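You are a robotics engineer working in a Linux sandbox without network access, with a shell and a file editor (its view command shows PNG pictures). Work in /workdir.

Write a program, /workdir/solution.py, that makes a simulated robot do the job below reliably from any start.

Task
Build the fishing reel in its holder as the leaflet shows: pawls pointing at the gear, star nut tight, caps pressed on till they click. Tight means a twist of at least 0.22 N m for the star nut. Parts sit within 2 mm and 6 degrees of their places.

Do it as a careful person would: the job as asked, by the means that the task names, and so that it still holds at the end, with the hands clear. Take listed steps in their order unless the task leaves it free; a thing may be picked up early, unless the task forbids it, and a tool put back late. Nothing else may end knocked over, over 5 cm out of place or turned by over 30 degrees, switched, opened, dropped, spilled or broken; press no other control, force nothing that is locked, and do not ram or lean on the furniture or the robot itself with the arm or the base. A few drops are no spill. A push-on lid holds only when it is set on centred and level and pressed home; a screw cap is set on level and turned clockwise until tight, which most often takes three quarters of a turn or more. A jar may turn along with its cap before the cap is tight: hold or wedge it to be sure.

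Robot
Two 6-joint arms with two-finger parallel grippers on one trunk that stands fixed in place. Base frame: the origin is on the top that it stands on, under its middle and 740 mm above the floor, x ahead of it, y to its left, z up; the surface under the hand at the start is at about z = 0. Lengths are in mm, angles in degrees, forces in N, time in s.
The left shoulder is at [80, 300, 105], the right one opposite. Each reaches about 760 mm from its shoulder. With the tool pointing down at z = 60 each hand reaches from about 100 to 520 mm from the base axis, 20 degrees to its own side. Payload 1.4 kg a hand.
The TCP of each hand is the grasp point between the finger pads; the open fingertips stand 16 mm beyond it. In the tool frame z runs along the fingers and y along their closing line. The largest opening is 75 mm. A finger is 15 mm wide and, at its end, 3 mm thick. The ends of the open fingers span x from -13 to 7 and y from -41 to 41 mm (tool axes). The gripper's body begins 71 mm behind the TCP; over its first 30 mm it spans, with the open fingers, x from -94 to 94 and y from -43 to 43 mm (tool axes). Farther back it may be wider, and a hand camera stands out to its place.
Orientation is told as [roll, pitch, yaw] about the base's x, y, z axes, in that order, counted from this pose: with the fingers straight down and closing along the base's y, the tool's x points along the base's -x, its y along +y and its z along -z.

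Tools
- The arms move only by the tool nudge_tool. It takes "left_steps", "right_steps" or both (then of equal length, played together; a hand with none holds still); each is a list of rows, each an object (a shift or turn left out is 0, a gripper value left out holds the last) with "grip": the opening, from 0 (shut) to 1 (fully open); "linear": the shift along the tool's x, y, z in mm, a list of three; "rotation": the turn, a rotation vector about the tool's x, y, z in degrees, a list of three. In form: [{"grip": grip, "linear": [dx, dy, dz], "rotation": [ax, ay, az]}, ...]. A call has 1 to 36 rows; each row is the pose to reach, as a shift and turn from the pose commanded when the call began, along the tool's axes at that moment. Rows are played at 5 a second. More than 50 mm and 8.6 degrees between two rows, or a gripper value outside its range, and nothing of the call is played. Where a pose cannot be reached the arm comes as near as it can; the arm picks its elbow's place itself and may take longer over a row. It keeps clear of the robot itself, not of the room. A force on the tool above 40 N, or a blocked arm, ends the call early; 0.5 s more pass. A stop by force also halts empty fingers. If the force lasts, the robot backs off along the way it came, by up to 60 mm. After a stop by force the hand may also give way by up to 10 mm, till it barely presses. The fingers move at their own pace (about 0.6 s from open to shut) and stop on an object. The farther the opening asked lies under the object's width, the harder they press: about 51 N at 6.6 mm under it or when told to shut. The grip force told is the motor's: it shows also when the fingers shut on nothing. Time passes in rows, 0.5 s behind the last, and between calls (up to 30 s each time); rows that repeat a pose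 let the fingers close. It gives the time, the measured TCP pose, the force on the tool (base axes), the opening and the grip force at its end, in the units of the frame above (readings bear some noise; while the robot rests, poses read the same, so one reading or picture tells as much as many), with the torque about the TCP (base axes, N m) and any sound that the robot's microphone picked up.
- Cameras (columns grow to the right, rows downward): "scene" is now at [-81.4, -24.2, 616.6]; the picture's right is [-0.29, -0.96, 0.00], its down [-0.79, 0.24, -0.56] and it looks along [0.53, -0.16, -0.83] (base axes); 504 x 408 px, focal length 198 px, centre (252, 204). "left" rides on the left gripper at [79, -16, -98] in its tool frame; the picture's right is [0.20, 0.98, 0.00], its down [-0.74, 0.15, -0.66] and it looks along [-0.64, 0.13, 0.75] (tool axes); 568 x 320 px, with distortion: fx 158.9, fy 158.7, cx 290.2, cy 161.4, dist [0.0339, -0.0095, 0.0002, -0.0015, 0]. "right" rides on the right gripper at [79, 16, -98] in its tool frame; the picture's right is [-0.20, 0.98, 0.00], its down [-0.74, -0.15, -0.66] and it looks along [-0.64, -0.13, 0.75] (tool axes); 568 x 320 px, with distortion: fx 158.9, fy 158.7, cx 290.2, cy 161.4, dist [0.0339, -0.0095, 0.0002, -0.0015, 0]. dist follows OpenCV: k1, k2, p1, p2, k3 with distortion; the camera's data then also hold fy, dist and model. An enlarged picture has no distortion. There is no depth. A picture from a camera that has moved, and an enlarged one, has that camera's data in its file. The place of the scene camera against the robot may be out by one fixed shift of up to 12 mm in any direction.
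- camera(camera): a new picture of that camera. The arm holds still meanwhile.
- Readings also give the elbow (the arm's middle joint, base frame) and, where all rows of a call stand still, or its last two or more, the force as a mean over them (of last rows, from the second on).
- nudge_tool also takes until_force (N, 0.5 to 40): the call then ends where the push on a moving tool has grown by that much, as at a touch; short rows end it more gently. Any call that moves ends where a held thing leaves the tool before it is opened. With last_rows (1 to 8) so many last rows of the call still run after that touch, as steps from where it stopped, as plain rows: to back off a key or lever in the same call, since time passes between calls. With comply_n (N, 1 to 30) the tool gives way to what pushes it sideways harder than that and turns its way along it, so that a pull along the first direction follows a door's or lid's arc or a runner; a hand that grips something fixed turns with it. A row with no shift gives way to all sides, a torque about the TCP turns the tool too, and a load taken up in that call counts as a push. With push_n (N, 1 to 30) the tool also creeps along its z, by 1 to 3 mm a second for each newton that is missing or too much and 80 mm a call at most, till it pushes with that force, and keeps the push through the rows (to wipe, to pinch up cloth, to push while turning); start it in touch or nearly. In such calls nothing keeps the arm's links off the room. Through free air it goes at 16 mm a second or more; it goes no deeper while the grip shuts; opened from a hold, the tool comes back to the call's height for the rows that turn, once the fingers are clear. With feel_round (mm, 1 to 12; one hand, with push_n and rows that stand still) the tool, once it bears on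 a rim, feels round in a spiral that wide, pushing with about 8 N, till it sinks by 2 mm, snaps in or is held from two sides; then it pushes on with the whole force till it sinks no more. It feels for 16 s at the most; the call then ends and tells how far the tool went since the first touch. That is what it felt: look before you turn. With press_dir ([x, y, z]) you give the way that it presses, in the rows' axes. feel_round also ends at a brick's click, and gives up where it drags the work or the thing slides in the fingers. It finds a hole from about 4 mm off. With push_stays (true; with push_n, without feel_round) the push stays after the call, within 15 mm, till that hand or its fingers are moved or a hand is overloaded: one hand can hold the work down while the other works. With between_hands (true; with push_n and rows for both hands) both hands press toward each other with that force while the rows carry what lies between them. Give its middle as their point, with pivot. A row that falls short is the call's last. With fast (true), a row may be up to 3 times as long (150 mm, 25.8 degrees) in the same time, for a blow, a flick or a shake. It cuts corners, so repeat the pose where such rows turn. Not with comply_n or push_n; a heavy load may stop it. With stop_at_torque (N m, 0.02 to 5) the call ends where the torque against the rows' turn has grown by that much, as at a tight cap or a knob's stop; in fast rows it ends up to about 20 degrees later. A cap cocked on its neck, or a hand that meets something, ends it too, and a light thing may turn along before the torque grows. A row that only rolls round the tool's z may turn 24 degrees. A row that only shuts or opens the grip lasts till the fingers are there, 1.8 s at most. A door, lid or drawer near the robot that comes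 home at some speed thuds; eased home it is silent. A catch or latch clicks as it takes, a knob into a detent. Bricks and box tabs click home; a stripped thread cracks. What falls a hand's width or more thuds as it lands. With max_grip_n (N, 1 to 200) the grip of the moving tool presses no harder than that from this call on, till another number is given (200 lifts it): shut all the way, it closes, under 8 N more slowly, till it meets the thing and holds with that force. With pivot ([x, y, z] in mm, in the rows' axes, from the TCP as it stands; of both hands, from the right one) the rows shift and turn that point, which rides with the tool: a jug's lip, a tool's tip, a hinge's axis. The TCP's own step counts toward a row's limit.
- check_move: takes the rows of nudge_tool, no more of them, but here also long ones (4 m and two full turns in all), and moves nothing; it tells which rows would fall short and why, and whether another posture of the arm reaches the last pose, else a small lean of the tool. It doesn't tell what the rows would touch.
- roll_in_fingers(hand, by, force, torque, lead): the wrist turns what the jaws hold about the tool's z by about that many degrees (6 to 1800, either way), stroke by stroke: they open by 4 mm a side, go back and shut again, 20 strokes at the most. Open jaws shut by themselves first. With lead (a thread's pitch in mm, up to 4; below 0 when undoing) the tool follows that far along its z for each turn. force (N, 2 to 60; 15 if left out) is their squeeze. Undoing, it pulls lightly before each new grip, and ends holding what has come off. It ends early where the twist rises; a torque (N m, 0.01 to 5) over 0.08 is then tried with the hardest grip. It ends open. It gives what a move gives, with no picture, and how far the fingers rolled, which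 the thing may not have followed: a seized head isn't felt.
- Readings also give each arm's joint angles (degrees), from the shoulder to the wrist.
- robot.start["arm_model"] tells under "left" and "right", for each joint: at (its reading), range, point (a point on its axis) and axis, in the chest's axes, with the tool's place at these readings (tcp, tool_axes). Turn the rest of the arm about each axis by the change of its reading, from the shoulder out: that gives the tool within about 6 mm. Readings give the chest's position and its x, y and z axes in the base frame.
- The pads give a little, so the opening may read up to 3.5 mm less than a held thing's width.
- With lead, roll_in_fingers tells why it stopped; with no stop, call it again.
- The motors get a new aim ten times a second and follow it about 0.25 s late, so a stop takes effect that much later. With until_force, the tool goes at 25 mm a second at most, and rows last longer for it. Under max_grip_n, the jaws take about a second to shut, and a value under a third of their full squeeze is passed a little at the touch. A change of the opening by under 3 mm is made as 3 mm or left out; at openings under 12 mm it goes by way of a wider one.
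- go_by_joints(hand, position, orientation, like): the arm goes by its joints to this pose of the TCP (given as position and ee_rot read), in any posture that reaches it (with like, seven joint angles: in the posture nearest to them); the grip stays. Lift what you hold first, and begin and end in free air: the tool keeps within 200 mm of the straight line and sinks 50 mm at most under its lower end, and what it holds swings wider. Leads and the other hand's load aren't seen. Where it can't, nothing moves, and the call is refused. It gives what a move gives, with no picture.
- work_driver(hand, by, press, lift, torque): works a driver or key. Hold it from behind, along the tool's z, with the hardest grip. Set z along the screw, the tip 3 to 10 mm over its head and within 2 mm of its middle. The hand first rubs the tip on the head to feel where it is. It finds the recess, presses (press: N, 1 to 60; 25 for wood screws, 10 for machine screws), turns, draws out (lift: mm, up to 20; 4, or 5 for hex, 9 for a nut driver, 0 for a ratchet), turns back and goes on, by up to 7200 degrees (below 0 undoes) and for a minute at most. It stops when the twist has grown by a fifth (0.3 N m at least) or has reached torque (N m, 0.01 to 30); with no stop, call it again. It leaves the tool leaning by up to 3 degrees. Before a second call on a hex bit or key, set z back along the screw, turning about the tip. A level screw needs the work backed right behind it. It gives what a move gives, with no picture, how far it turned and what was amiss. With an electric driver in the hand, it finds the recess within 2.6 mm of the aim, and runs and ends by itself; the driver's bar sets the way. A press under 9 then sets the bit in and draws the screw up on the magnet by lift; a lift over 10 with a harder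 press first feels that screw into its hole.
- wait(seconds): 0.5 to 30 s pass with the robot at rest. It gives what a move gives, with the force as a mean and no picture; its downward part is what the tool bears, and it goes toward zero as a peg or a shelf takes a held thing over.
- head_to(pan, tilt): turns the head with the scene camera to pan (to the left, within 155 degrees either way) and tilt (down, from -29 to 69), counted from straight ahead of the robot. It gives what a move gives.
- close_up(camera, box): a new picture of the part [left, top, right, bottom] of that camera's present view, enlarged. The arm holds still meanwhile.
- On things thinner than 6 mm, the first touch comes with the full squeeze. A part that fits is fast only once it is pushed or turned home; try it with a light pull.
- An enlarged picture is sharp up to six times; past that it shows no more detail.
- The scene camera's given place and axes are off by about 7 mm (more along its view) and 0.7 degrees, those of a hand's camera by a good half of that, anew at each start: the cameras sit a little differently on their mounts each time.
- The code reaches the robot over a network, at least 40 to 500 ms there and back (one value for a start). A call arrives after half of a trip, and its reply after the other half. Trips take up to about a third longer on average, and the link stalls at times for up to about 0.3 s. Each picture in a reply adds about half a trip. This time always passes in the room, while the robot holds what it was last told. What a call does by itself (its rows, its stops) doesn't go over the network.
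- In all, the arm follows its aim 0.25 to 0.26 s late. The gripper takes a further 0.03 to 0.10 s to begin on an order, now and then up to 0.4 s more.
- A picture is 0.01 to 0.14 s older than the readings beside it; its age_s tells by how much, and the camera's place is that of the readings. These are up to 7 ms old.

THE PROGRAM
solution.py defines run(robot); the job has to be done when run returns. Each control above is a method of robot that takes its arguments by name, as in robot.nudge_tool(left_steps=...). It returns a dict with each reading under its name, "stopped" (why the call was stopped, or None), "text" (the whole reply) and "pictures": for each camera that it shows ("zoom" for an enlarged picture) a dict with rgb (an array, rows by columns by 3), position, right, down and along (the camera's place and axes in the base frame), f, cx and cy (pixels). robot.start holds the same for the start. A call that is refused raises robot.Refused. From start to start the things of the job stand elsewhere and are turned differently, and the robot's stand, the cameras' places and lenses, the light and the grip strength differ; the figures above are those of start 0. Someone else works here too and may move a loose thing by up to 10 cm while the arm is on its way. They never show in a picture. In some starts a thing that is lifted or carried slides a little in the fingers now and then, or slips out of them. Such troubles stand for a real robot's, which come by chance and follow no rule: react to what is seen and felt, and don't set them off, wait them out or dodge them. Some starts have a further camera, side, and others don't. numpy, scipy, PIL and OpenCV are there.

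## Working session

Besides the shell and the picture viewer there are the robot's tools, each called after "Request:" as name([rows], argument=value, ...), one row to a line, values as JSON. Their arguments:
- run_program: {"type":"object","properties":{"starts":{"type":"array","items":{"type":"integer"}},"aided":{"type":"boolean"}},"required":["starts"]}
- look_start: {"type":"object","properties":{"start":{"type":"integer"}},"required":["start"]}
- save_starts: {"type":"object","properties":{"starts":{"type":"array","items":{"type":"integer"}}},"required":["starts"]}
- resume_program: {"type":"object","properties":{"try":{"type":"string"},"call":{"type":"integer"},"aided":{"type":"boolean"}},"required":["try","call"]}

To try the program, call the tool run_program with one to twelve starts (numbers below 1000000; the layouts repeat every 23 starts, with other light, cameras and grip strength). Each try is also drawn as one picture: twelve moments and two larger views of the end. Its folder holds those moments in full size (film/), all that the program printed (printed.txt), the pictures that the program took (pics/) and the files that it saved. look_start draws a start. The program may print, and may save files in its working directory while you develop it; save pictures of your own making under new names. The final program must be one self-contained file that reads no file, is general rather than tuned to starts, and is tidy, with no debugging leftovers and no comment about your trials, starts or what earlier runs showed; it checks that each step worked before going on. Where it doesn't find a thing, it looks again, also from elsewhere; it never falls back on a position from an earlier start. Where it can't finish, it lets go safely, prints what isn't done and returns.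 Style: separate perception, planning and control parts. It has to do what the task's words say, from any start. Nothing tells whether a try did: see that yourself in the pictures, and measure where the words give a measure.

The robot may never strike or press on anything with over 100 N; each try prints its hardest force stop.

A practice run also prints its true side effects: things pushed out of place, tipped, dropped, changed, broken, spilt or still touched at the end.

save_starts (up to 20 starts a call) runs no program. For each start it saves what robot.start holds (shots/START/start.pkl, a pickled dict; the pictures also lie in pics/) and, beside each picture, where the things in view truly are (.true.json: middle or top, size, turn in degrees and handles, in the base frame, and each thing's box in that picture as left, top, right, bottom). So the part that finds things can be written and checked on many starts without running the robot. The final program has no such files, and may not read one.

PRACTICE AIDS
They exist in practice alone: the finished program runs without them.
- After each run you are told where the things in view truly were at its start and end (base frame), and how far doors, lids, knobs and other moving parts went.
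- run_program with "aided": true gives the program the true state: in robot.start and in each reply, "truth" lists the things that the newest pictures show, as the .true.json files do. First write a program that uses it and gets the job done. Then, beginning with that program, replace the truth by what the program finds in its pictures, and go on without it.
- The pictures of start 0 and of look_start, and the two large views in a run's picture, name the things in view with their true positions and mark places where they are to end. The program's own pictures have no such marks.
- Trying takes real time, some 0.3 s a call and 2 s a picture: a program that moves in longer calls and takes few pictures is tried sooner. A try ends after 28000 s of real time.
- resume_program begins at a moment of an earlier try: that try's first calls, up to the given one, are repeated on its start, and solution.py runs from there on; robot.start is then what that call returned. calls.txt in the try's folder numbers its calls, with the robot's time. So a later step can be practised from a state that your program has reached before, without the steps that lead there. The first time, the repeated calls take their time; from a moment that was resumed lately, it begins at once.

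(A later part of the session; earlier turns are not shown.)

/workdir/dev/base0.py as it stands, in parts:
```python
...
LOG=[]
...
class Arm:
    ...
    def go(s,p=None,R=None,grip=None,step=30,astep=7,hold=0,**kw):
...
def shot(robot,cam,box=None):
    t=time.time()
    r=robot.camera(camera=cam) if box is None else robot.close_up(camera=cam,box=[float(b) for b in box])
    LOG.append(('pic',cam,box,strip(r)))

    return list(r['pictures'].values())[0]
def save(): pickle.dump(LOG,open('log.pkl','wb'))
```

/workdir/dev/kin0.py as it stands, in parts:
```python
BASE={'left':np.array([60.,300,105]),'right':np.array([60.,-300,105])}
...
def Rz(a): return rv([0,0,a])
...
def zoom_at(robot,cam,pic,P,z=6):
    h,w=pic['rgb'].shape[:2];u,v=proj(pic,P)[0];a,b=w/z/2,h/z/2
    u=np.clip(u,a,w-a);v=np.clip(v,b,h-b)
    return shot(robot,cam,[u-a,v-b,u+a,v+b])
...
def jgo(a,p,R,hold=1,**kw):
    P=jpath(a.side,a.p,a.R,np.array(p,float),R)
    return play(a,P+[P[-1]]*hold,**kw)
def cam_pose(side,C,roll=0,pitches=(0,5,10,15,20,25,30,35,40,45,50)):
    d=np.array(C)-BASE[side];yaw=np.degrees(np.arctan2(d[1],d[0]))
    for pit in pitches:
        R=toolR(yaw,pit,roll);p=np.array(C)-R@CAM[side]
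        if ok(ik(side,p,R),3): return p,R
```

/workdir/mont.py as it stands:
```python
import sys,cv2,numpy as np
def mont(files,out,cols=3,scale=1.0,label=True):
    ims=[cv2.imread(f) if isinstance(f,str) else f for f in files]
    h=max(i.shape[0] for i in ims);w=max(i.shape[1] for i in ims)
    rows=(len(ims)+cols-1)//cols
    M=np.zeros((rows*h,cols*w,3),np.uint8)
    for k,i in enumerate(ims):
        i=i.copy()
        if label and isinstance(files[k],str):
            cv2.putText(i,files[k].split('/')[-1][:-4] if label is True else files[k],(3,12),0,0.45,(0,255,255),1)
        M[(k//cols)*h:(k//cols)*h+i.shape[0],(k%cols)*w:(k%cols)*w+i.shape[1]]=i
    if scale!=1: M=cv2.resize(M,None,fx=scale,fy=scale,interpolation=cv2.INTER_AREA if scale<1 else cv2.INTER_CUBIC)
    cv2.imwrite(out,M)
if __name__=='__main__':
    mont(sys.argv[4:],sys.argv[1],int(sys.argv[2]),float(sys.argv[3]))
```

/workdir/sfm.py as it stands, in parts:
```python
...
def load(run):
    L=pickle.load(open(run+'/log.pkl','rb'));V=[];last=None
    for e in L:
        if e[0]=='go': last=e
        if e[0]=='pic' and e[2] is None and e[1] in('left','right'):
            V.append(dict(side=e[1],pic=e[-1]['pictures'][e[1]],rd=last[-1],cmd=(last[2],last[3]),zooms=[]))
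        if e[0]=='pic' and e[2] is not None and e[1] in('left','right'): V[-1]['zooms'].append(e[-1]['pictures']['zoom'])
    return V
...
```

Request:
run_program(starts=[22,45])

```text
start 22: the program ran to its end; ended at 210 s after 197 calls; force stops 0; side effects: none; picture: runs/008_start22/film.png
truly, at the start (base frame, mm): reel back plate middle [302.0, 340.0, 49.0], turned -84.0 degrees; check pawl middle [330.0, 529.0, 5.0], turned -107.0 degrees; ratchet gear middle [363.0, 645.0, 5.0], turned 172.0 degrees; ball bearing middle [527.0, 392.0, 4.0], turned 0.0 degrees; line spool middle [132.0, 89.0, 29.0], turned 65.0 degrees; ball bearing middle [182.0, 559.0, 4.0], turned 90.0 degrees; cork washer middle [444.0, 16.0, 17.0], turned -58.0 degrees; pressure plate middle [419.0, 138.0, 4.0], turned -128.0 degrees; spacer sleeve middle [219.0, -131.0, 6.0], turned -144.0 degrees; reel handle middle [186.0, -313.0, 13.0], turned 122.0 degrees; reel handle middle [551.0, -235.0, 13.0], turned 171.0 degrees; line guard middle [209.0, 225.0, 21.0], turned -105.0 degrees; star nut middle [332.0, -81.0, 6.0], turned 111.0 degrees; spindle cap middle [337.0, -173.0, 7.0], turned -18.0 degrees; handle cap middle [484.0, 382.0, 7.0], turned -121.0 degrees; handle cap middle [483.0, 246.0, 7.0], turned -84.0 degrees
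truly, at the end (base frame, mm): reel back plate middle [302.0, 340.0, 49.0], turned -84.0 degrees; check pawl middle [330.0, 529.0, 5.0], turned -107.0 degrees; ratchet gear middle [363.0, 645.0, 5.0], turned 172.0 degrees; ball bearing middle [527.0, 392.0, 4.0], turned 0.0 degrees; line spool middle [132.0, 89.0, 29.0], turned 65.0 degrees; ball bearing middle [182.0, 559.0, 4.0], turned 90.0 degrees; cork washer middle [444.0, 16.0, 17.0], turned -58.0 degrees; pressure plate middle [419.0, 138.0, 4.0], turned -128.0 degrees; spacer sleeve middle [219.0, -131.0, 6.0], turned -144.0 degrees; reel handle middle [186.0, -313.0, 13.0], turned 122.0 degrees; reel handle middle [551.0, -235.0, 13.0], turned 171.0 degrees; line guard middle [209.0, 225.0, 21.0], turned -105.0 degrees; star nut middle [332.0, -81.0, 6.0], turned 111.0 degrees; spindle cap middle [337.0, -173.0, 7.0], turned -18.0 degrees; handle cap middle [484.0, 382.0, 7.0], turned -121.0 degrees; handle cap middle [483.0, 246.0, 7.0], turned -84.0 degrees
, 20.7, 1.6), (3.0, 18.5, 1.0), (-3.0, 17.4, 5.9), (-9.0, 17.0, 5.9)] rot err [ 0.1 -1.9  0.5] 38.1
520 60 0 0.5 [(28.0, 38.9, 0.6), (22.0, 35.9, 7.0), (16.0, 35.5, 9.9), (10.0, 35.3, 14.7)] rot err [-0.1 -0.5  0.3] 38.1
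520 75 0 0.5 [(64.0, 74.1, 1.1), (58.0, 74.0, 3.1), (52.0, 75.0, 7.6), (46.0, 76.7, 9.8)] rot err [ 0.  -2.6  0.6] 38.1
520 45 90 0 [(9.0, 20.1, 0.4), (3.0, 17.3, 1.2), (-3.0, 16.9, 3.6), (-9.0, 16.3, 4.7)] rot err [-0.1 -2.6 -0.1] 0.0
520 60 90 0 [(8.0, 18.4, 0.4), (2.0, 14.9, 1.8), (-4.0, 14.4, 2.5), (-10.0, 13.8, 3.4)] rot err [-0.1 -3.   0.3] 0.0
520 75 90 0 [(18.0, 27.7, 1.5), (12.0, 24.3, 1.3), (6.0, 25.5, 3.4), (0.0, 27.0, 4.1)] rot err [-0.1 -3.4  0.3] 0.0
!! None ['right hand out of reach, approached as far as the arm can: row 1 (row 1: joint 4 at its end (1 is at the shoulder); short by 8.0 mm and 1.0 degrees)']
!! None ['right hand out of reach, approached as far as the arm can: row 1 (row 1: joint 4 at its end (1 is at the shoulder); short by 8.0 mm and 1.0 degrees)']
!! None ['right hand out of reach, approached as far as the arm can: row 1 (row 1: joint 4 at its end (1 is at the shoulder); short by 7.0 mm and 0.0 degrees)']
!! None ['right hand out of reach, approached as far as the arm can: row 1 (row 1: joint 4 at its end (1 is at the shoulder); short by 7.0 mm and 0.0 degrees)']
!! None ['right hand out of reach, approached as far as the arm can: row 1 (row 1: joint 4 at its end (1 is at the shoulder); short by 6.0 mm and 0.0 degrees)']
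!! None ['right hand out of reach, approached as far as the arm can: row 1 (row 1: joint 4 at its end (1 is at the shoulder); short by 7.0 mm and 0.0 degrees)']
!! stopped in row 2 (right hand): the arm was blocked (forearm on something outside); the commanded pose is now the measured one []
520 90 90 0 [(44.0, 43.6, 7.7), (38.0, 43.4, 9.0), (43.0, 43.4, 9.5), (46.0, 45.6, 0.9)] rot err [ 0.1 -0.2  0.1] 0.0
520 75 115 0 [(62.0, 63.5, 1.6), (56.0, 57.6, 2.0), (50.0, 56.1, 0.5), (44.0, 58.0, 4.5)] rot err [ 0.3 -2.1 -0. ] 0.0
520 60 60 0 [(16.0, 19.0, 0.2), (10.0, 17.2, 0.4), (4.0, 16.8, 3.5), (-2.0, 15.8, 7.1)] rot err [-1.3 -1.8 -0.8] 0.0
520 75 -90 0 [(24.0, 22.7, 1.0), (18.0, 24.3, 3.1), (12.0, 25.8, 5.3), (6.0, 27.5, 5.9)] rot err [ 0.2 -3.8  0.2] 0.0
520 60 90 0.5 [(34.0, 36.8, 0.4), (28.0, 32.8, 1.1), (22.0, 32.2, 4.6), (16.0, 32.0, 3.9)] rot err [-0.  -2.2 -0.1] 37.8
520 60 90 1 [(46.0, 48.8, 1.5), (40.0, 48.2, 2.9), (34.0, 48.0, 6.1), (28.0, 48.1, 5.4)] rot err [-0.2 -2.9 -0.2] 75.0

start 45: the program ran to its end; ended at 217 s after 194 calls; force stops 0; side effects: none; picture: runs/008_start45/film.png
truly, at the start (base frame, mm): reel back plate middle [302.0, 340.0, 49.0], turned -84.0 degrees; check pawl middle [330.0, 529.0, 5.0], turned -107.0 degrees; ratchet gear middle [363.0, 645.0, 5.0], turned 172.0 degrees; ball bearing middle [527.0, 392.0, 4.0], turned 0.0 degrees; line spool middle [132.0, 89.0, 29.0], turned 65.0 degrees; cork washer middle [444.0, 16.0, 17.0], turned -58.0 degrees; pressure plate middle [419.0, 138.0, 4.0], turned -128.0 degrees; reel handle middle [551.0, -235.0, 13.0], turned 171.0 degrees; line guard middle [209.0, 225.0, 21.0], turned -105.0 degrees; star nut middle [332.0, -81.0, 6.0], turned 111.0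 degrees; spindle cap middle [337.0, -173.0, 7.0], turned -18.0 degrees; handle cap middle [484.0, 382.0, 7.0], turned -121.0 degrees; handle cap middle [483.0, 246.0, 7.0], turned -84.0 degrees; leaflet middle [616.0, 122.0, 133.0], turned -89.0 degrees; reel grease box middle [660.0, -300.0, 30.0], turned -92.0 degrees; washer rest middle [444.0, 16.0, 8.0], turned -58.0 degrees
truly, at the end (base frame, mm): reel back plate middle [302.0, 340.0, 49.0], turned -84.0 degrees; check pawl middle [330.0, 529.0, 5.0], turned -107.0 degrees; ratchet gear middle [363.0, 645.0, 5.0], turned 172.0 degrees; ball bearing middle [527.0, 392.0, 4.0], turned 0.0 degrees; line spool middle [132.0, 89.0, 29.0], turned 65.0 degrees; cork washer middle [444.0, 16.0, 17.0], turned -58.0 degrees; pressure plate middle [419.0, 138.0, 4.0], turned -128.0 degrees; spacer sleeve middle [219.0, -131.0, 6.0], turned -144.0 degrees; reel handle middle [186.0, -313.0, 13.0], turned 122.0 degrees; reel handle middle [551.0, -235.0, 13.0], turned 171.0 degrees; line guard middle [209.0, 225.0, 21.0], turned -105.0 degrees; star nut middle [332.0, -81.0, 6.0], turned 111.0 degrees; handle cap middle [484.0, 382.0, 7.0], turned -121.0 degrees; handle cap middle [483.0, 246.0, 7.0], turned -84.0 degrees; leaflet middle [616.0, 122.0, 133.0], turned -89.0 degrees; washer rest middle [444.0, 16.0, 8.0], turned -58.0 degrees
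 its end (1 is at the shoulder); short by 9.0 mm and 1.0 degrees)']
400 0 0 0 [(16.0, 18.9, 1.3), (10.0, 16.6, 2.2), (4.0, 16.2, 8.4), (-2.0, 15.9, 9.7)] rot err [-0.1 -1.1  0.1] 0.0
!! None ['right hand out of reach, approached as far as the arm can: row 3 (row 3: joint 4 at its end (1 is at the shoulder); short by 18.0 mm and 0.0 degrees)']
450 30 0 0.5 [(10.0, 21.1, 1.2), (4.0, 18.9, 4.3), (-2.0, 18.7, 6.8), (-8.0, 18.3, 11.7)] rot err [-0.1 -1.1  0.1] 38.0
500 45 0 0.5 [(9.0, 20.3, 1.9), (3.0, 17.9, 1.3), (-3.0, 17.6, 2.2), (-9.0, 17.1, 5.3)] rot err [-0.1 -2.6  0.3] 38.0
520 60 0 0.5 [(28.0, 40.2, 0.6), (22.0, 36.9, 7.7), (16.0, 36.6, 7.9), (10.0, 36.3, 12.1)] rot err [ 0.1 -1.   0.2] 38.0
520 75 0 0.5 [(70.0, 80.1, 0.7), (64.0, 75.6, 0.9), (58.0, 75.6, 4.6), (52.0, 77.3, 9.5)] rot err [ 0.1 -2.7  0.4] 38.0
520 45 90 0 [(9.0, 21.7, 0.3), (3.0, 17.5, 0.5), (-3.0, 17.1, 1.1), (-9.0, 16.5, 4.4)] rot err [ 0.2 -2.9 -0.3] 0.0
520 60 90 0 [(8.0, 20.8, 1.3), (2.0, 15.3, 1.1), (-4.0, 14.5, 2.1), (-10.0, 14.2, 2.8)] rot err [ 0.  -3.1  0.1] 0.0
520 75 90 0 [(18.0, 26.1, 0.6), (12.0, 24.8, 2.5), (6.0, 26.3, 3.2), (0.0, 27.8, 5.0)] rot err [ 0.1 -4.1  0.2] 0.0
!! None ['right hand out of reach, approached as far as the arm can: row 1 (row 1: joint 4 at its end (1 is at the shoulder); short by 8.0 mm and 0.0 degrees)']
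!! None ['right hand out of reach, approached as far as the arm can: row 1 (row 1: joint 4 at its end (1 is at the shoulder); short by 7.0 mm and 1.0 degrees)']
!! None ['right hand out of reach, approached as far as the arm can: row 1 (row 1: joint 4 at its end (1 is at the shoulder); short by 8.0 mm and 1.0 degrees)']
!! stopped in row 2 (right hand): the arm was blocked (forearm on something outside); the commanded pose is now the measured one []
520 90 90 0 [(33.0, 44.8, 8.9), (45.0, 44.8, 7.8), (39.0, 44.6, 9.7), (47.0, 47.0, 0.6)] rot err [ 0.1 -0.6  0.1] 0.0
520 75 115 0 [(56.0, 58.7, 1.6), (50.0, 55.9, 1.2), (44.0, 57.7, 3.2), (38.0, 59.2, 5.6)] rot err [ 0.5 -3.4  0.1] 0.0
520 60 60 0 [(16.0, 18.4, 1.0), (10.0, 17.0, 2.5), (4.0, 16.5, 2.8), (-2.0, 16.0, 7.7)] rot err [-1.  -1.8 -0.5] 0.0
520 75 -90 0 [(24.0, 23.9, 0.3), (18.0, 24.0, 1.8), (12.0, 25.4, 5.1), (6.0, 27.2, 4.5)] rot err [ 0.1 -3.5  0.1] 0.0
520 60 90 0.5 [(34.0, 36.0, 0.7), (28.0, 32.5, 1.6), (22.0, 32.2, 3.2), (16.0, 31.9, 3.0)] rot err [-0.1 -2.3 -0.2] 38.0
520 60 90 1 [(46.0, 49.0, 1.2), (40.0, 48.6, 1.6), (34.0, 48.2, 3.3), (28.0, 48.1, 5.0)] rot err [-0.3 -2.8 -0.3] 74.9
```

```bash
cd /workdir; for d in $(ls -d runs/* | tail -2); do stat -c '%y %n' $d/solution.py $d/printed.txt; cat $d/printed.txt; done;  python3 mont.py v/a.png 5 0.7 $d/pics/*zoom.png
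```

```text
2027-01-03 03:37:30.322955530 +0000 runs/008_start22/solution.py
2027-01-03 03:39:53.682398712 +0000 runs/008_start22/printed.txt
!! None ['right hand out of reach, approached as far as the arm can: row 4 (row 4: joint 4 at its end (1 is at the shoulder); short by 37.0 mm and 5.0 degrees)']
400 0 0 0 [(16.0, 20.6, 0.9), (10.0, 16.4, 5.5), (4.0, 16.0, 6.3), (-2.0, 15.7, 9.8)] rot err [-0.2 -0.3 -0.1] 0.0
!! None ['right hand out of reach, approached as far as the arm can: row 3 (row 3: joint 4 at its end (1 is at the shoulder); short by 22.0 mm and 0.0 degrees)']
450 30 0 0.5 [(10.0, 20.2, 1.0), (4.0, 19.3, 5.2), (-2.0, 18.9, 9.6), (-8.0, 18.4, 12.1)] rot err [ 0.  -1.   0.1] 37.8
500 45 0 0.5 [(9.0, 20.7, 1.6), (3.0, 18.5, 1.0), (-3.0, 17.4, 5.9), (-9.0, 17.0, 5.9)] rot err [ 0.1 -1.9  0.5] 38.1
520 60 0 0.5 [(28.0, 38.9, 0.6), (22.0, 35.9, 7.0), (16.0, 35.5, 9.9), (10.0, 35.3, 14.7)] rot err [-0.1 -0.5  0.3] 38.1
520 75 0 0.5 [(64.0, 74.1, 1.1), (58.0, 74.0, 3.1), (52.0, 75.0, 7.6), (46.0, 76.7, 9.8)] rot err [ 0.  -2.6  0.6] 38.1
520 45 90 0 [(9.0, 20.1, 0.4), (3.0, 17.3, 1.2), (-3.0, 16.9, 3.6), (-9.0, 16.3, 4.7)] rot err [-0.1 -2.6 -0.1] 0.0
520 60 90 0 [(8.0, 18.4, 0.4), (2.0, 14.9, 1.8), (-4.0, 14.4, 2.5), (-10.0, 13.8, 3.4)] rot err [-0.1 -3.   0.3] 0.0
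520 75 90 0 [(18.0, 27.7, 1.5), (12.0, 24.3, 1.3), (6.0, 25.5, 3.4), (0.0, 27.0, 4.1)] rot err [-0.1 -3.4  0.3] 0.0
!! None ['right hand out of reach, approached as far as the arm can: row 1 (row 1: joint 4 at its end (1 is at the shoulder); short by 8.0 mm and 1.0 degrees)']
!! None ['right hand out of reach, approached as far as the arm can: row 1 (row 1: joint 4 at its end (1 is at the shoulder); short by 8.0 mm and 1.0 degrees)']
!! None ['right hand out of reach, approached as far as the arm can: row 1 (row 1: joint 4 at its end (1 is at the shoulder); short by 7.0 mm and 0.0 degrees)']
!! None ['right hand out of reach, approached as far as the arm can: row 1 (row 1: joint 4 at its end (1 is at the shoulder); short by 7.0 mm and 0.0 degrees)']
!! None ['right hand out of reach, approached as far as the arm can: row 1 (row 1: joint 4 at its end (1 is at the shoulder); short by 6.0 mm and 0.0 degrees)']
!! None ['right hand out of reach, approached as far as the arm can: row 1 (row 1: joint 4 at its end (1 is at the shoulder); short by 7.0 mm and 0.0 degrees)']
!! stopped in row 2 (right hand): the arm was blocked (forearm on something outside); the commanded pose is now the measured one []
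520 90 90 0 [(44.0, 43.6, 7.7), (38.0, 43.4, 9.0), (43.0, 43.4, 9.5), (46.0, 45.6, 0.9)] rot err [ 0.1 -0.2  0.1] 0.0
520 75 115 0 [(62.0, 63.5, 1.6), (56.0, 57.6, 2.0), (50.0, 56.1, 0.5), (44.0, 58.0, 4.5)] rot err [ 0.3 -2.1 -0. ] 0.0
520 60 60 0 [(16.0, 19.0, 0.2), (10.0, 17.2, 0.4), (4.0, 16.8, 3.5), (-2.0, 15.8, 7.1)] rot err [-1.3 -1.8 -0.8] 0.0
520 75 -90 0 [(24.0, 22.7, 1.0), (18.0, 24.3, 3.1), (12.0, 25.8, 5.3), (6.0, 27.5, 5.9)] rot err [ 0.2 -3.8  0.2] 0.0
520 60 90 0.5 [(34.0, 36.8, 0.4), (28.0, 32.8, 1.1), (22.0, 32.2, 4.6), (16.0, 32.0, 3.9)] rot err [-0.  -2.2 -0.1] 37.8
520 60 90 1 [(46.0, 48.8, 1.5), (40.0, 48.2, 2.9), (34.0, 48.0, 6.1), (28.0, 48.1, 5.4)] rot err [-0.2 -2.9 -0.2] 75.0
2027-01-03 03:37:29.161085889 +0000 runs/008_start45/solution.py
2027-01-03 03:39:54.482717875 +0000 runs/008_start45/printed.txt
!! None ['right hand out of reach, approached as far as the arm can: row 3 (row 3: joint 4 at its end (1 is at the shoulder); short by 9.0 mm and 1.0 degrees)']
400 0 0 0 [(16.0, 18.9, 1.3), (10.0, 16.6, 2.2), (4.0, 16.2, 8.4), (-2.0, 15.9, 9.7)] rot err [-0.1 -1.1  0.1] 0.0
!! None ['right hand out of reach, approached as far as the arm can: row 3 (row 3: joint 4 at its end (1 is at the shoulder); short by 18.0 mm and 0.0 degrees)']
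450 30 0 0.5 [(10.0, 21.1, 1.2), (4.0, 18.9, 4.3), (-2.0, 18.7, 6.8), (-8.0, 18.3, 11.7)] rot err [-0.1 -1.1  0.1] 38.0
500 45 0 0.5 [(9.0, 20.3, 1.9), (3.0, 17.9, 1.3), (-3.0, 17.6, 2.2), (-9.0, 17.1, 5.3)] rot err [-0.1 -2.6  0.3] 38.0
520 60 0 0.5 [(28.0, 40.2, 0.6), (22.0, 36.9, 7.7), (16.0, 36.6, 7.9), (10.0, 36.3, 12.1)] rot err [ 0.1 -1.   0.2] 38.0
520 75 0 0.5 [(70.0, 80.1, 0.7), (64.0, 75.6, 0.9), (58.0, 75.6, 4.6), (52.0, 77.3, 9.5)] rot err [ 0.1 -2.7  0.4] 38.0
520 45 90 0 [(9.0, 21.7, 0.3), (3.0, 17.5, 0.5), (-3.0, 17.1, 1.1), (-9.0, 16.5, 4.4)] rot err [ 0.2 -2.9 -0.3] 0.0
520 60 90 0 [(8.0, 20.8, 1.3), (2.0, 15.3, 1.1), (-4.0, 14.5, 2.1), (-10.0, 14.2, 2.8)] rot err [ 0.  -3.1  0.1] 0.0
520 75 90 0 [(18.0, 26.1, 0.6), (12.0, 24.8, 2.5), (6.0, 26.3, 3.2), (0.0, 27.8, 5.0)] rot err [ 0.1 -4.1  0.2] 0.0
!! None ['right hand out of reach, approached as far as the arm can: row 1 (row 1: joint 4 at its end (1 is at the shoulder); short by 8.0 mm and 0.0 degrees)']
!! None ['right hand out of reach, approached as far as the arm can: row 1 (row 1: joint 4 at its end (1 is at the shoulder); short by 7.0 mm and 1.0 degrees)']
!! None ['right hand out of reach, approached as far as the arm can: row 1 (row 1: joint 4 at its end (1 is at the shoulder); short by 8.0 mm and 1.0 degrees)']
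!! stopped in row 2 (right hand): the arm was blocked (forearm on something outside); the commanded pose is now the measured one []
520 90 90 0 [(33.0, 44.8, 8.9), (45.0, 44.8, 7.8), (39.0, 44.6, 9.7), (47.0, 47.0, 0.6)] rot err [ 0.1 -0.6  0.1] 0.0
520 75 115 0 [(56.0, 58.7, 1.6), (50.0, 55.9, 1.2), (44.0, 57.7, 3.2), (38.0, 59.2, 5.6)] rot err [ 0.5 -3.4  0.1] 0.0
520 60 60 0 [(16.0, 18.4, 1.0), (10.0, 17.0, 2.5), (4.0, 16.5, 2.8), (-2.0, 16.0, 7.7)] rot err [-1.  -1.8 -0.5] 0.0
520 75 -90 0 [(24.0, 23.9, 0.3), (18.0, 24.0, 1.8), (12.0, 25.4, 5.1), (6.0, 27.2, 4.5)] rot err [ 0.1 -3.5  0.1] 0.0
520 60 90 0.5 [(34.0, 36.0, 0.7), (28.0, 32.5, 1.6), (22.0, 32.2, 3.2), (16.0, 31.9, 3.0)] rot err [-0.1 -2.3 -0.2] 38.0
520 60 90 1 [(46.0, 49.0, 1.2), (40.0, 48.6, 1.6), (34.0, 48.2, 3.3), (28.0, 48.1, 5.0)] rot err [-0.3 -2.8 -0.3] 74.9
```

View /workdir/v/a.png

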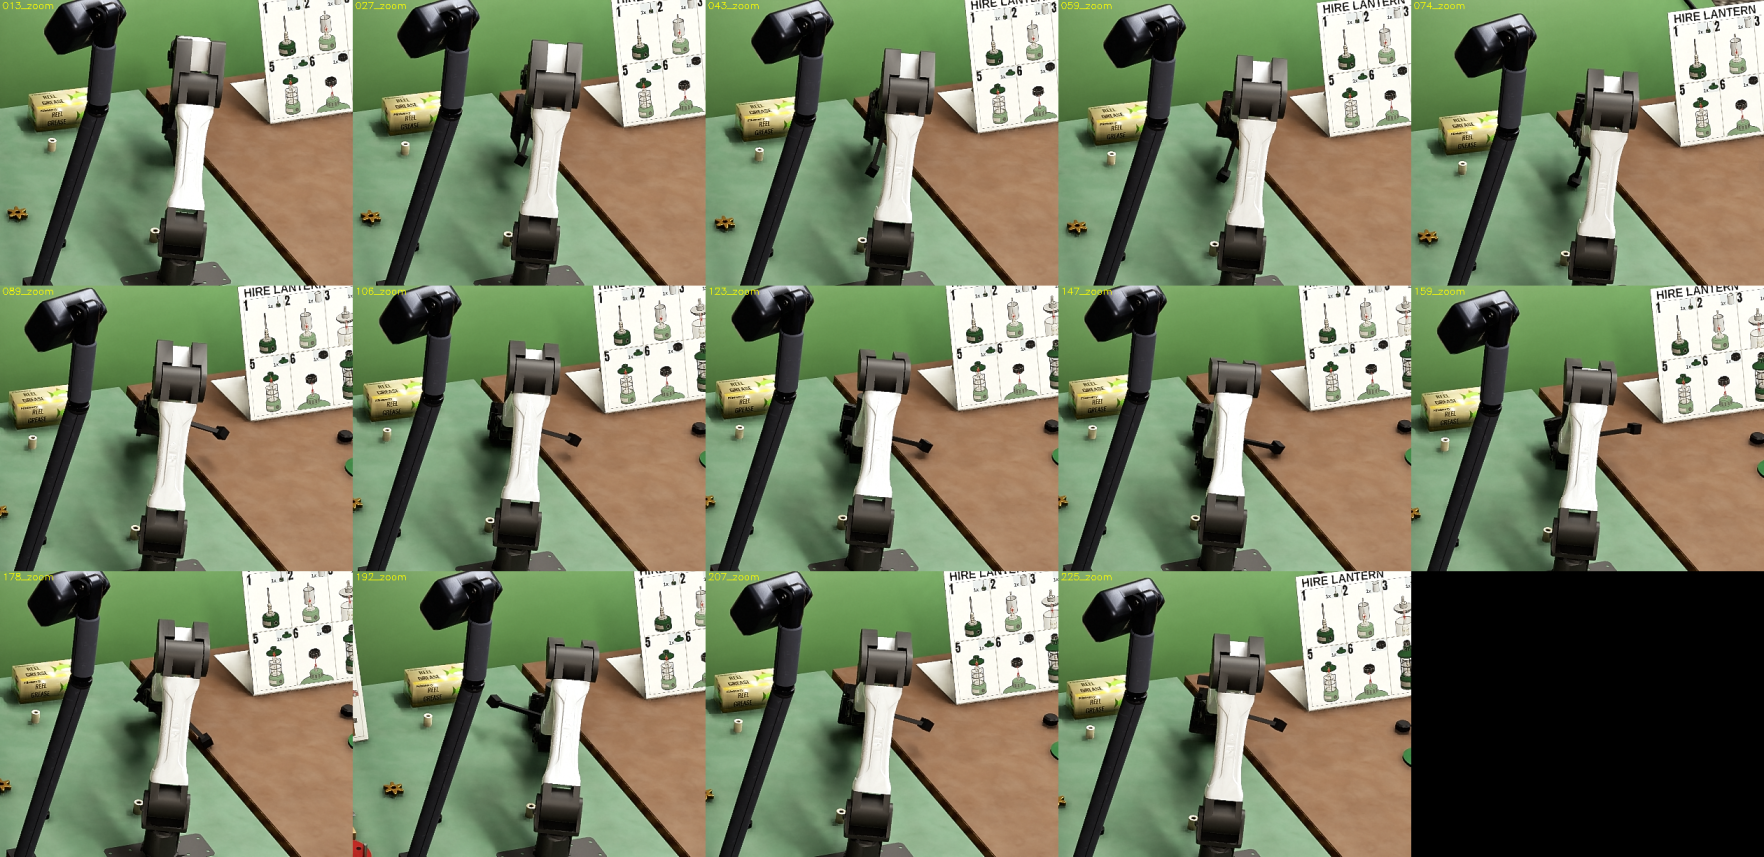

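```bash
cd /workdir
cat > exp/e5.py <<'EOF'
def run(robot):
    a=Arm(robot,'right');side='right'
    st0=abs(robot.start['pictures']['scene']['f']-197.7)<0.1
    if st0: T=[('holder',(400,-205,20),250,1.7),('plate',(184,-76,25),250,2.2),('guard',(391,-70,20),200,5)]
    else: T=[('holder',(385,-180,20),250,1.7),('spool',(278,-343,25),215,2.4),('plate',(228,-49,25),250,2.2)]
    jgo(a,*cam_pose(side,[300,-250,330]))
    for g in (1,.66,.33,0):
        a.go(grip=g,hold=5);shot(robot,side);LOG.append(('tag','fingers',g))
        shot(robot,side,[190,100,380,207]);shot(robot,side,[150,120,434,280])
    a.go(grip=1,hold=4)
    for name,P,h,z in T:
        P=np.array(P,float)
        d=P-BASE[side];d[2]=0;d/=np.linalg.norm(d)
        for back,roll,dh in((80,-100,0),(170,-100,-30),(80,-50,0),(150,-50,-30),(70,0,0),(150,0,-30),(80,50,0),(150,50,-30),(80,100,0),(170,100,-30)):
            C=P-back*(Rz(roll)@d);C[2]=h+dh
            for k in range(3):
                e=C-BASE[side];rl=(np.degrees(np.arctan2(P[1]-C[1],P[0]-C[0])-np.arctan2(e[1],e[0]))+180)%360-180
            dn=cam_pose(side,C,np.clip(rl,-110,110))
            if dn is None or (np.linalg.norm(dn[0][:2]-[639,36])<260) or np.linalg.norm(C[:2])<130: continue
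            jgo(a,*dn)
            pic=shot(robot,side)
            LOG.append(('tag',name,P))
            zoom_at(robot,side,pic,P,z)
            if name=='plate': zoom_at(robot,side,pic,P+[0,0,55],6)
            if name=='spool': zoom_at(robot,side,pic,P+[0,0,10],4.5)
        jgo(a,*cam_pose(side,[250,-250,280]),hold=0)
    save()
EOF
cat dev/base0.py dev/kin0.py exp/e5.py > solution.py
```

```text
(no output)
```

Request:
run_program(starts=[0,20])

```text
start 0: the program ran to its end; ended at 75 s after 97 calls; force stops 0; side effects: none; picture: runs/009_start0/film.png
truly, at the start (base frame, mm): reel back plate middle [184.0, -76.0, 49.0], turned 140.0 degrees; check pawl middle [107.0, 82.0, 5.0], turned -32.0 degrees; ratchet gear middle [70.0, 152.0, 5.0], turned 41.0 degrees; ball bearing middle [520.0, -95.0, 4.0], turned 180.0 degrees; line spool middle [628.0, -484.0, 29.0], turned 125.0 degrees; ball bearing middle [349.0, -14.0, 4.0], turned -120.0 degrees; cork washer middle [633.0, -281.0, 17.0], turned -59.0 degrees; pressure plate middle [353.0, -442.0, 4.0], turned 97.0 degrees; spacer sleeve middle [815.0, -326.0, 6.0], turned -22.0 degrees; reel handle middle [764.0, -285.0, 13.0], turned 85.0 degrees; reel handle middle [571.0, -165.0, 13.0], turned -42.0 degrees; line guard middle [391.0, -70.0, 21.0], turned 149.0 degrees; star nut middle [455.0, -388.0, 6.0], turned 153.0 degrees; spindle cap middle [687.0, -345.0, 7.0], turned 49.0 degrees; handle cap middle [493.0, -63.0, 7.0], turned 124.0 degrees; sea line box middle [354.0, 354.0, 55.0], turned -37.0 degrees
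truly, at the end (base frame, mm): reel back plate middle [184.0, -76.0, 49.0], turned 140.0 degrees; check pawl middle [107.0, 82.0, 5.0], turned -32.0 degrees; check pawl middle [315.0, 48.0, 5.0], turned 146.0 degrees; ratchet gear middle [70.0, 152.0, 5.0], turned 41.0 degrees; ball bearing middle [520.0, -95.0, 4.0], turned 180.0 degrees; line spool middle [628.0, -484.0, 29.0], turned 125.0 degrees; ball bearing middle [349.0, -14.0, 4.0], turned -120.0 degrees; cork washer middle [633.0, -281.0, 17.0], turned -59.0 degrees; pressure plate middle [353.0, -442.0, 4.0], turned 97.0 degrees; spacer sleeve middle [815.0, -326.0, 6.0], turned -22.0 degrees; reel handle middle [764.0, -285.0, 13.0], turned 85.0 degrees; reel handle middle [571.0, -165.0, 13.0], turned -42.0 degrees; line guard middle [391.0, -70.0, 21.0], turned 149.0 degrees; star nut middle [455.0, -388.0, 6.0], turned 153.0 degrees; handle cap middle [256.0, 100.0, 7.0], turned -21.0 degrees; handle cap middle [493.0, -63.0, 7.0], turned 124.0 degrees
go [ 418.2 -241.7  284.6] [  0.  -30.   11.8] -> [421.0, -242.4, 280.7] [-0.1, -29.2, 11.3] F [-0.7, 0.5, -1.7] None t 3.6 [] wall 0.92
go [ 418.2 -241.7  284.6] [  0.  -30.   11.8] -> [420.9, -242.4, 280.7] [-0.1, -29.2, 11.3] F [0.6, 0.6, -0.7] None t 6.2 [] wall 1.17
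go [ 418.2 -241.7  284.6] [  0.  -30.   11.8] -> [420.9, -242.4, 280.7] [-0.1, -29.2, 11.3] F [0.6, 0.3, -0.1] None t 8.9 [] wall 1.17
go [ 418.2 -241.7  284.6] [  0.  -30.   11.8] -> [420.9, -242.4, 280.7] [-0.1, -29.2, 11.3] F [0.2, -0.5, -0.6] None t 11.5 [] wall 1.04
go [ 418.2 -241.7  284.6] [  0.  -30.   11.8] -> [420.9, -242.4, 280.7] [-0.1, -29.2, 11.3] F [0.5, 0.8, -0.9] None t 14.0 [] wall 1.08

start 20: the program ran to its end; ended at 92 s after 123 calls; force stops 0; side effects: none; picture: runs/009_start20/film.png
truly, at the start (base frame, mm): reel back plate middle [228.0, -49.0, 49.0], turned -40.0 degrees; check pawl middle [70.0, -145.0, 5.0], turned 10.0 degrees; ratchet gear middle [321.0, 212.0, 5.0], turned 134.0 degrees; ball bearing middle [415.0, -12.0, 4.0], turned 173.0 degrees; line spool middle [278.0, -343.0, 29.0], turned 136.0 degrees; ball bearing middle [111.0, -182.0, 4.0], turned -167.0 degrees; cork washer middle [578.0, -173.0, 17.0], turned -45.0 degrees; pressure plate middle [625.0, -294.0, 4.0], turned -134.0 degrees; spacer sleeve middle [344.0, -451.0, 6.0], turned -116.0 degrees; reel handle middle [525.0, -335.0, 13.0], turned -172.0 degrees; reel handle middle [546.0, -286.0, 13.0], turned 42.0 degrees; line guard middle [170.0, -226.0, 21.0], turned 43.0 degrees; spindle cap middle [790.0, -351.0, 7.0], turned 123.0 degrees; handle cap middle [373.0, 93.0, 7.0], turned -55.0 degrees; sea line box middle [354.0, 354.0, 55.0], turned -37.0 degrees; washer rest middle [578.0, -173.0, 8.0], turned -45.0 degrees
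truly, at the end (base frame, mm): reel back plate middle [228.0, -49.0, 49.0], turned -40.0 degrees; check pawl middle [70.0, -145.0, 5.0], turned 10.0 degrees; check pawl middle [177.0, 53.0, 5.0], turned -11.0 degrees; ratchet gear middle [321.0, 212.0, 5.0], turned 134.0 degrees; ball bearing middle [415.0, -12.0, 4.0], turned 173.0 degrees; line spool middle [278.0, -343.0, 29.0], turned 136.0 degrees; ball bearing middle [111.0, -182.0, 4.0], turned -167.0 degrees; cork washer middle [578.0, -173.0, 17.0], turned -45.0 degrees; pressure plate middle [625.0, -294.0, 4.0], turned -134.0 degrees; spacer sleeve middle [344.0, -451.0, 6.0], turned -116.0 degrees; reel handle middle [525.0, -335.0, 13.0], turned -172.0 degrees; reel handle middle [546.0, -286.0, 13.0], turned 42.0 degrees; line guard middle [170.0, -226.0, 21.0], turned 43.0 degrees; star nut middle [591.0, -489.0, 6.0], turned -62.0 degrees; spindle cap middle [790.0, -351.0, 7.0], turned 123.0 degrees; handle cap middle [246.0, 106.0, 7.0], turned 177.0 degrees
go [ 418.2 -241.7  284.6] [  0.  -30.   11.8] -> [420.8, -244.0, 277.4] [0.2, -29.1, 10.9] F [-0.5, -0.6, -2.3] None t 3.7 [] wall 0.93
go [ 418.2 -241.7  284.6] [  0.  -30.   11.8] -> [421.0, -243.2, 279.2] [0.0, -29.4, 11.4] F [-0.1, -1.0, -2.1] None t 6.4 [] wall 1.09
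go [ 418.2 -241.7  284.6] [  0.  -30.   11.8] -> [421.2, -243.5, 280.6] [0.0, -29.6, 11.4] F [-0.8, -0.3, -2.0] None t 9.0 [] wall 1.12
go [ 418.2 -241.7  284.6] [  0.  -30.   11.8] -> [421.1, -243.5, 280.6] [0.0, -29.6, 11.4] F [-0.2, -0.8, -0.8] None t 11.7 [] wall 1.09
go [ 418.2 -241.7  284.6] [  0.  -30.   11.8] -> [421.1, -243.5, 280.6] [0.0, -29.6, 11.4] F [-0.1, -0.1, -1.6] None t 14.4 [] wall 1.11
```

```bash
cd /workdir; python3 - <<EOF
from sfm import *
from mont import mont
V=load('runs/009_start0');print(len(V),[len(v['zooms']) for v in V])
V2=load('runs/009_start20');print(len(V2),[len(v['zooms']) for v in V2])
g=lambda im:(255*(im[:,:,::-1]/255.)**0.5).astype('u1')
mont([g(V[i]['zooms'][k]['rgb']) for k in (0,1) for i in (0,2,3)]+[v['zooms'][1]['rgb'][:,:,::-1] for v in V[4:] if len(v['zooms'])>1][:3]+[v['zooms'][1]['rgb'][:,:,::-1] for v in V2[4:] if len(v['zooms'])>1][1:4],'v/a.png',3)
EOF
```

```text
27 [2, 2, 2, 2, 1, 1, 1, 1, 1, 1, 1, 1, 1, 1, 2, 2, 2, 2, 2, 2, 2, 1, 1, 1, 1, 1, 1]
32 [2, 2, 2, 2, 1, 1, 1, 1, 1, 1, 1, 1, 1, 1, 2, 2, 2, 2, 2, 2, 2, 2, 2, 2, 2, 2, 2, 2, 2, 2, 2, 2]
```

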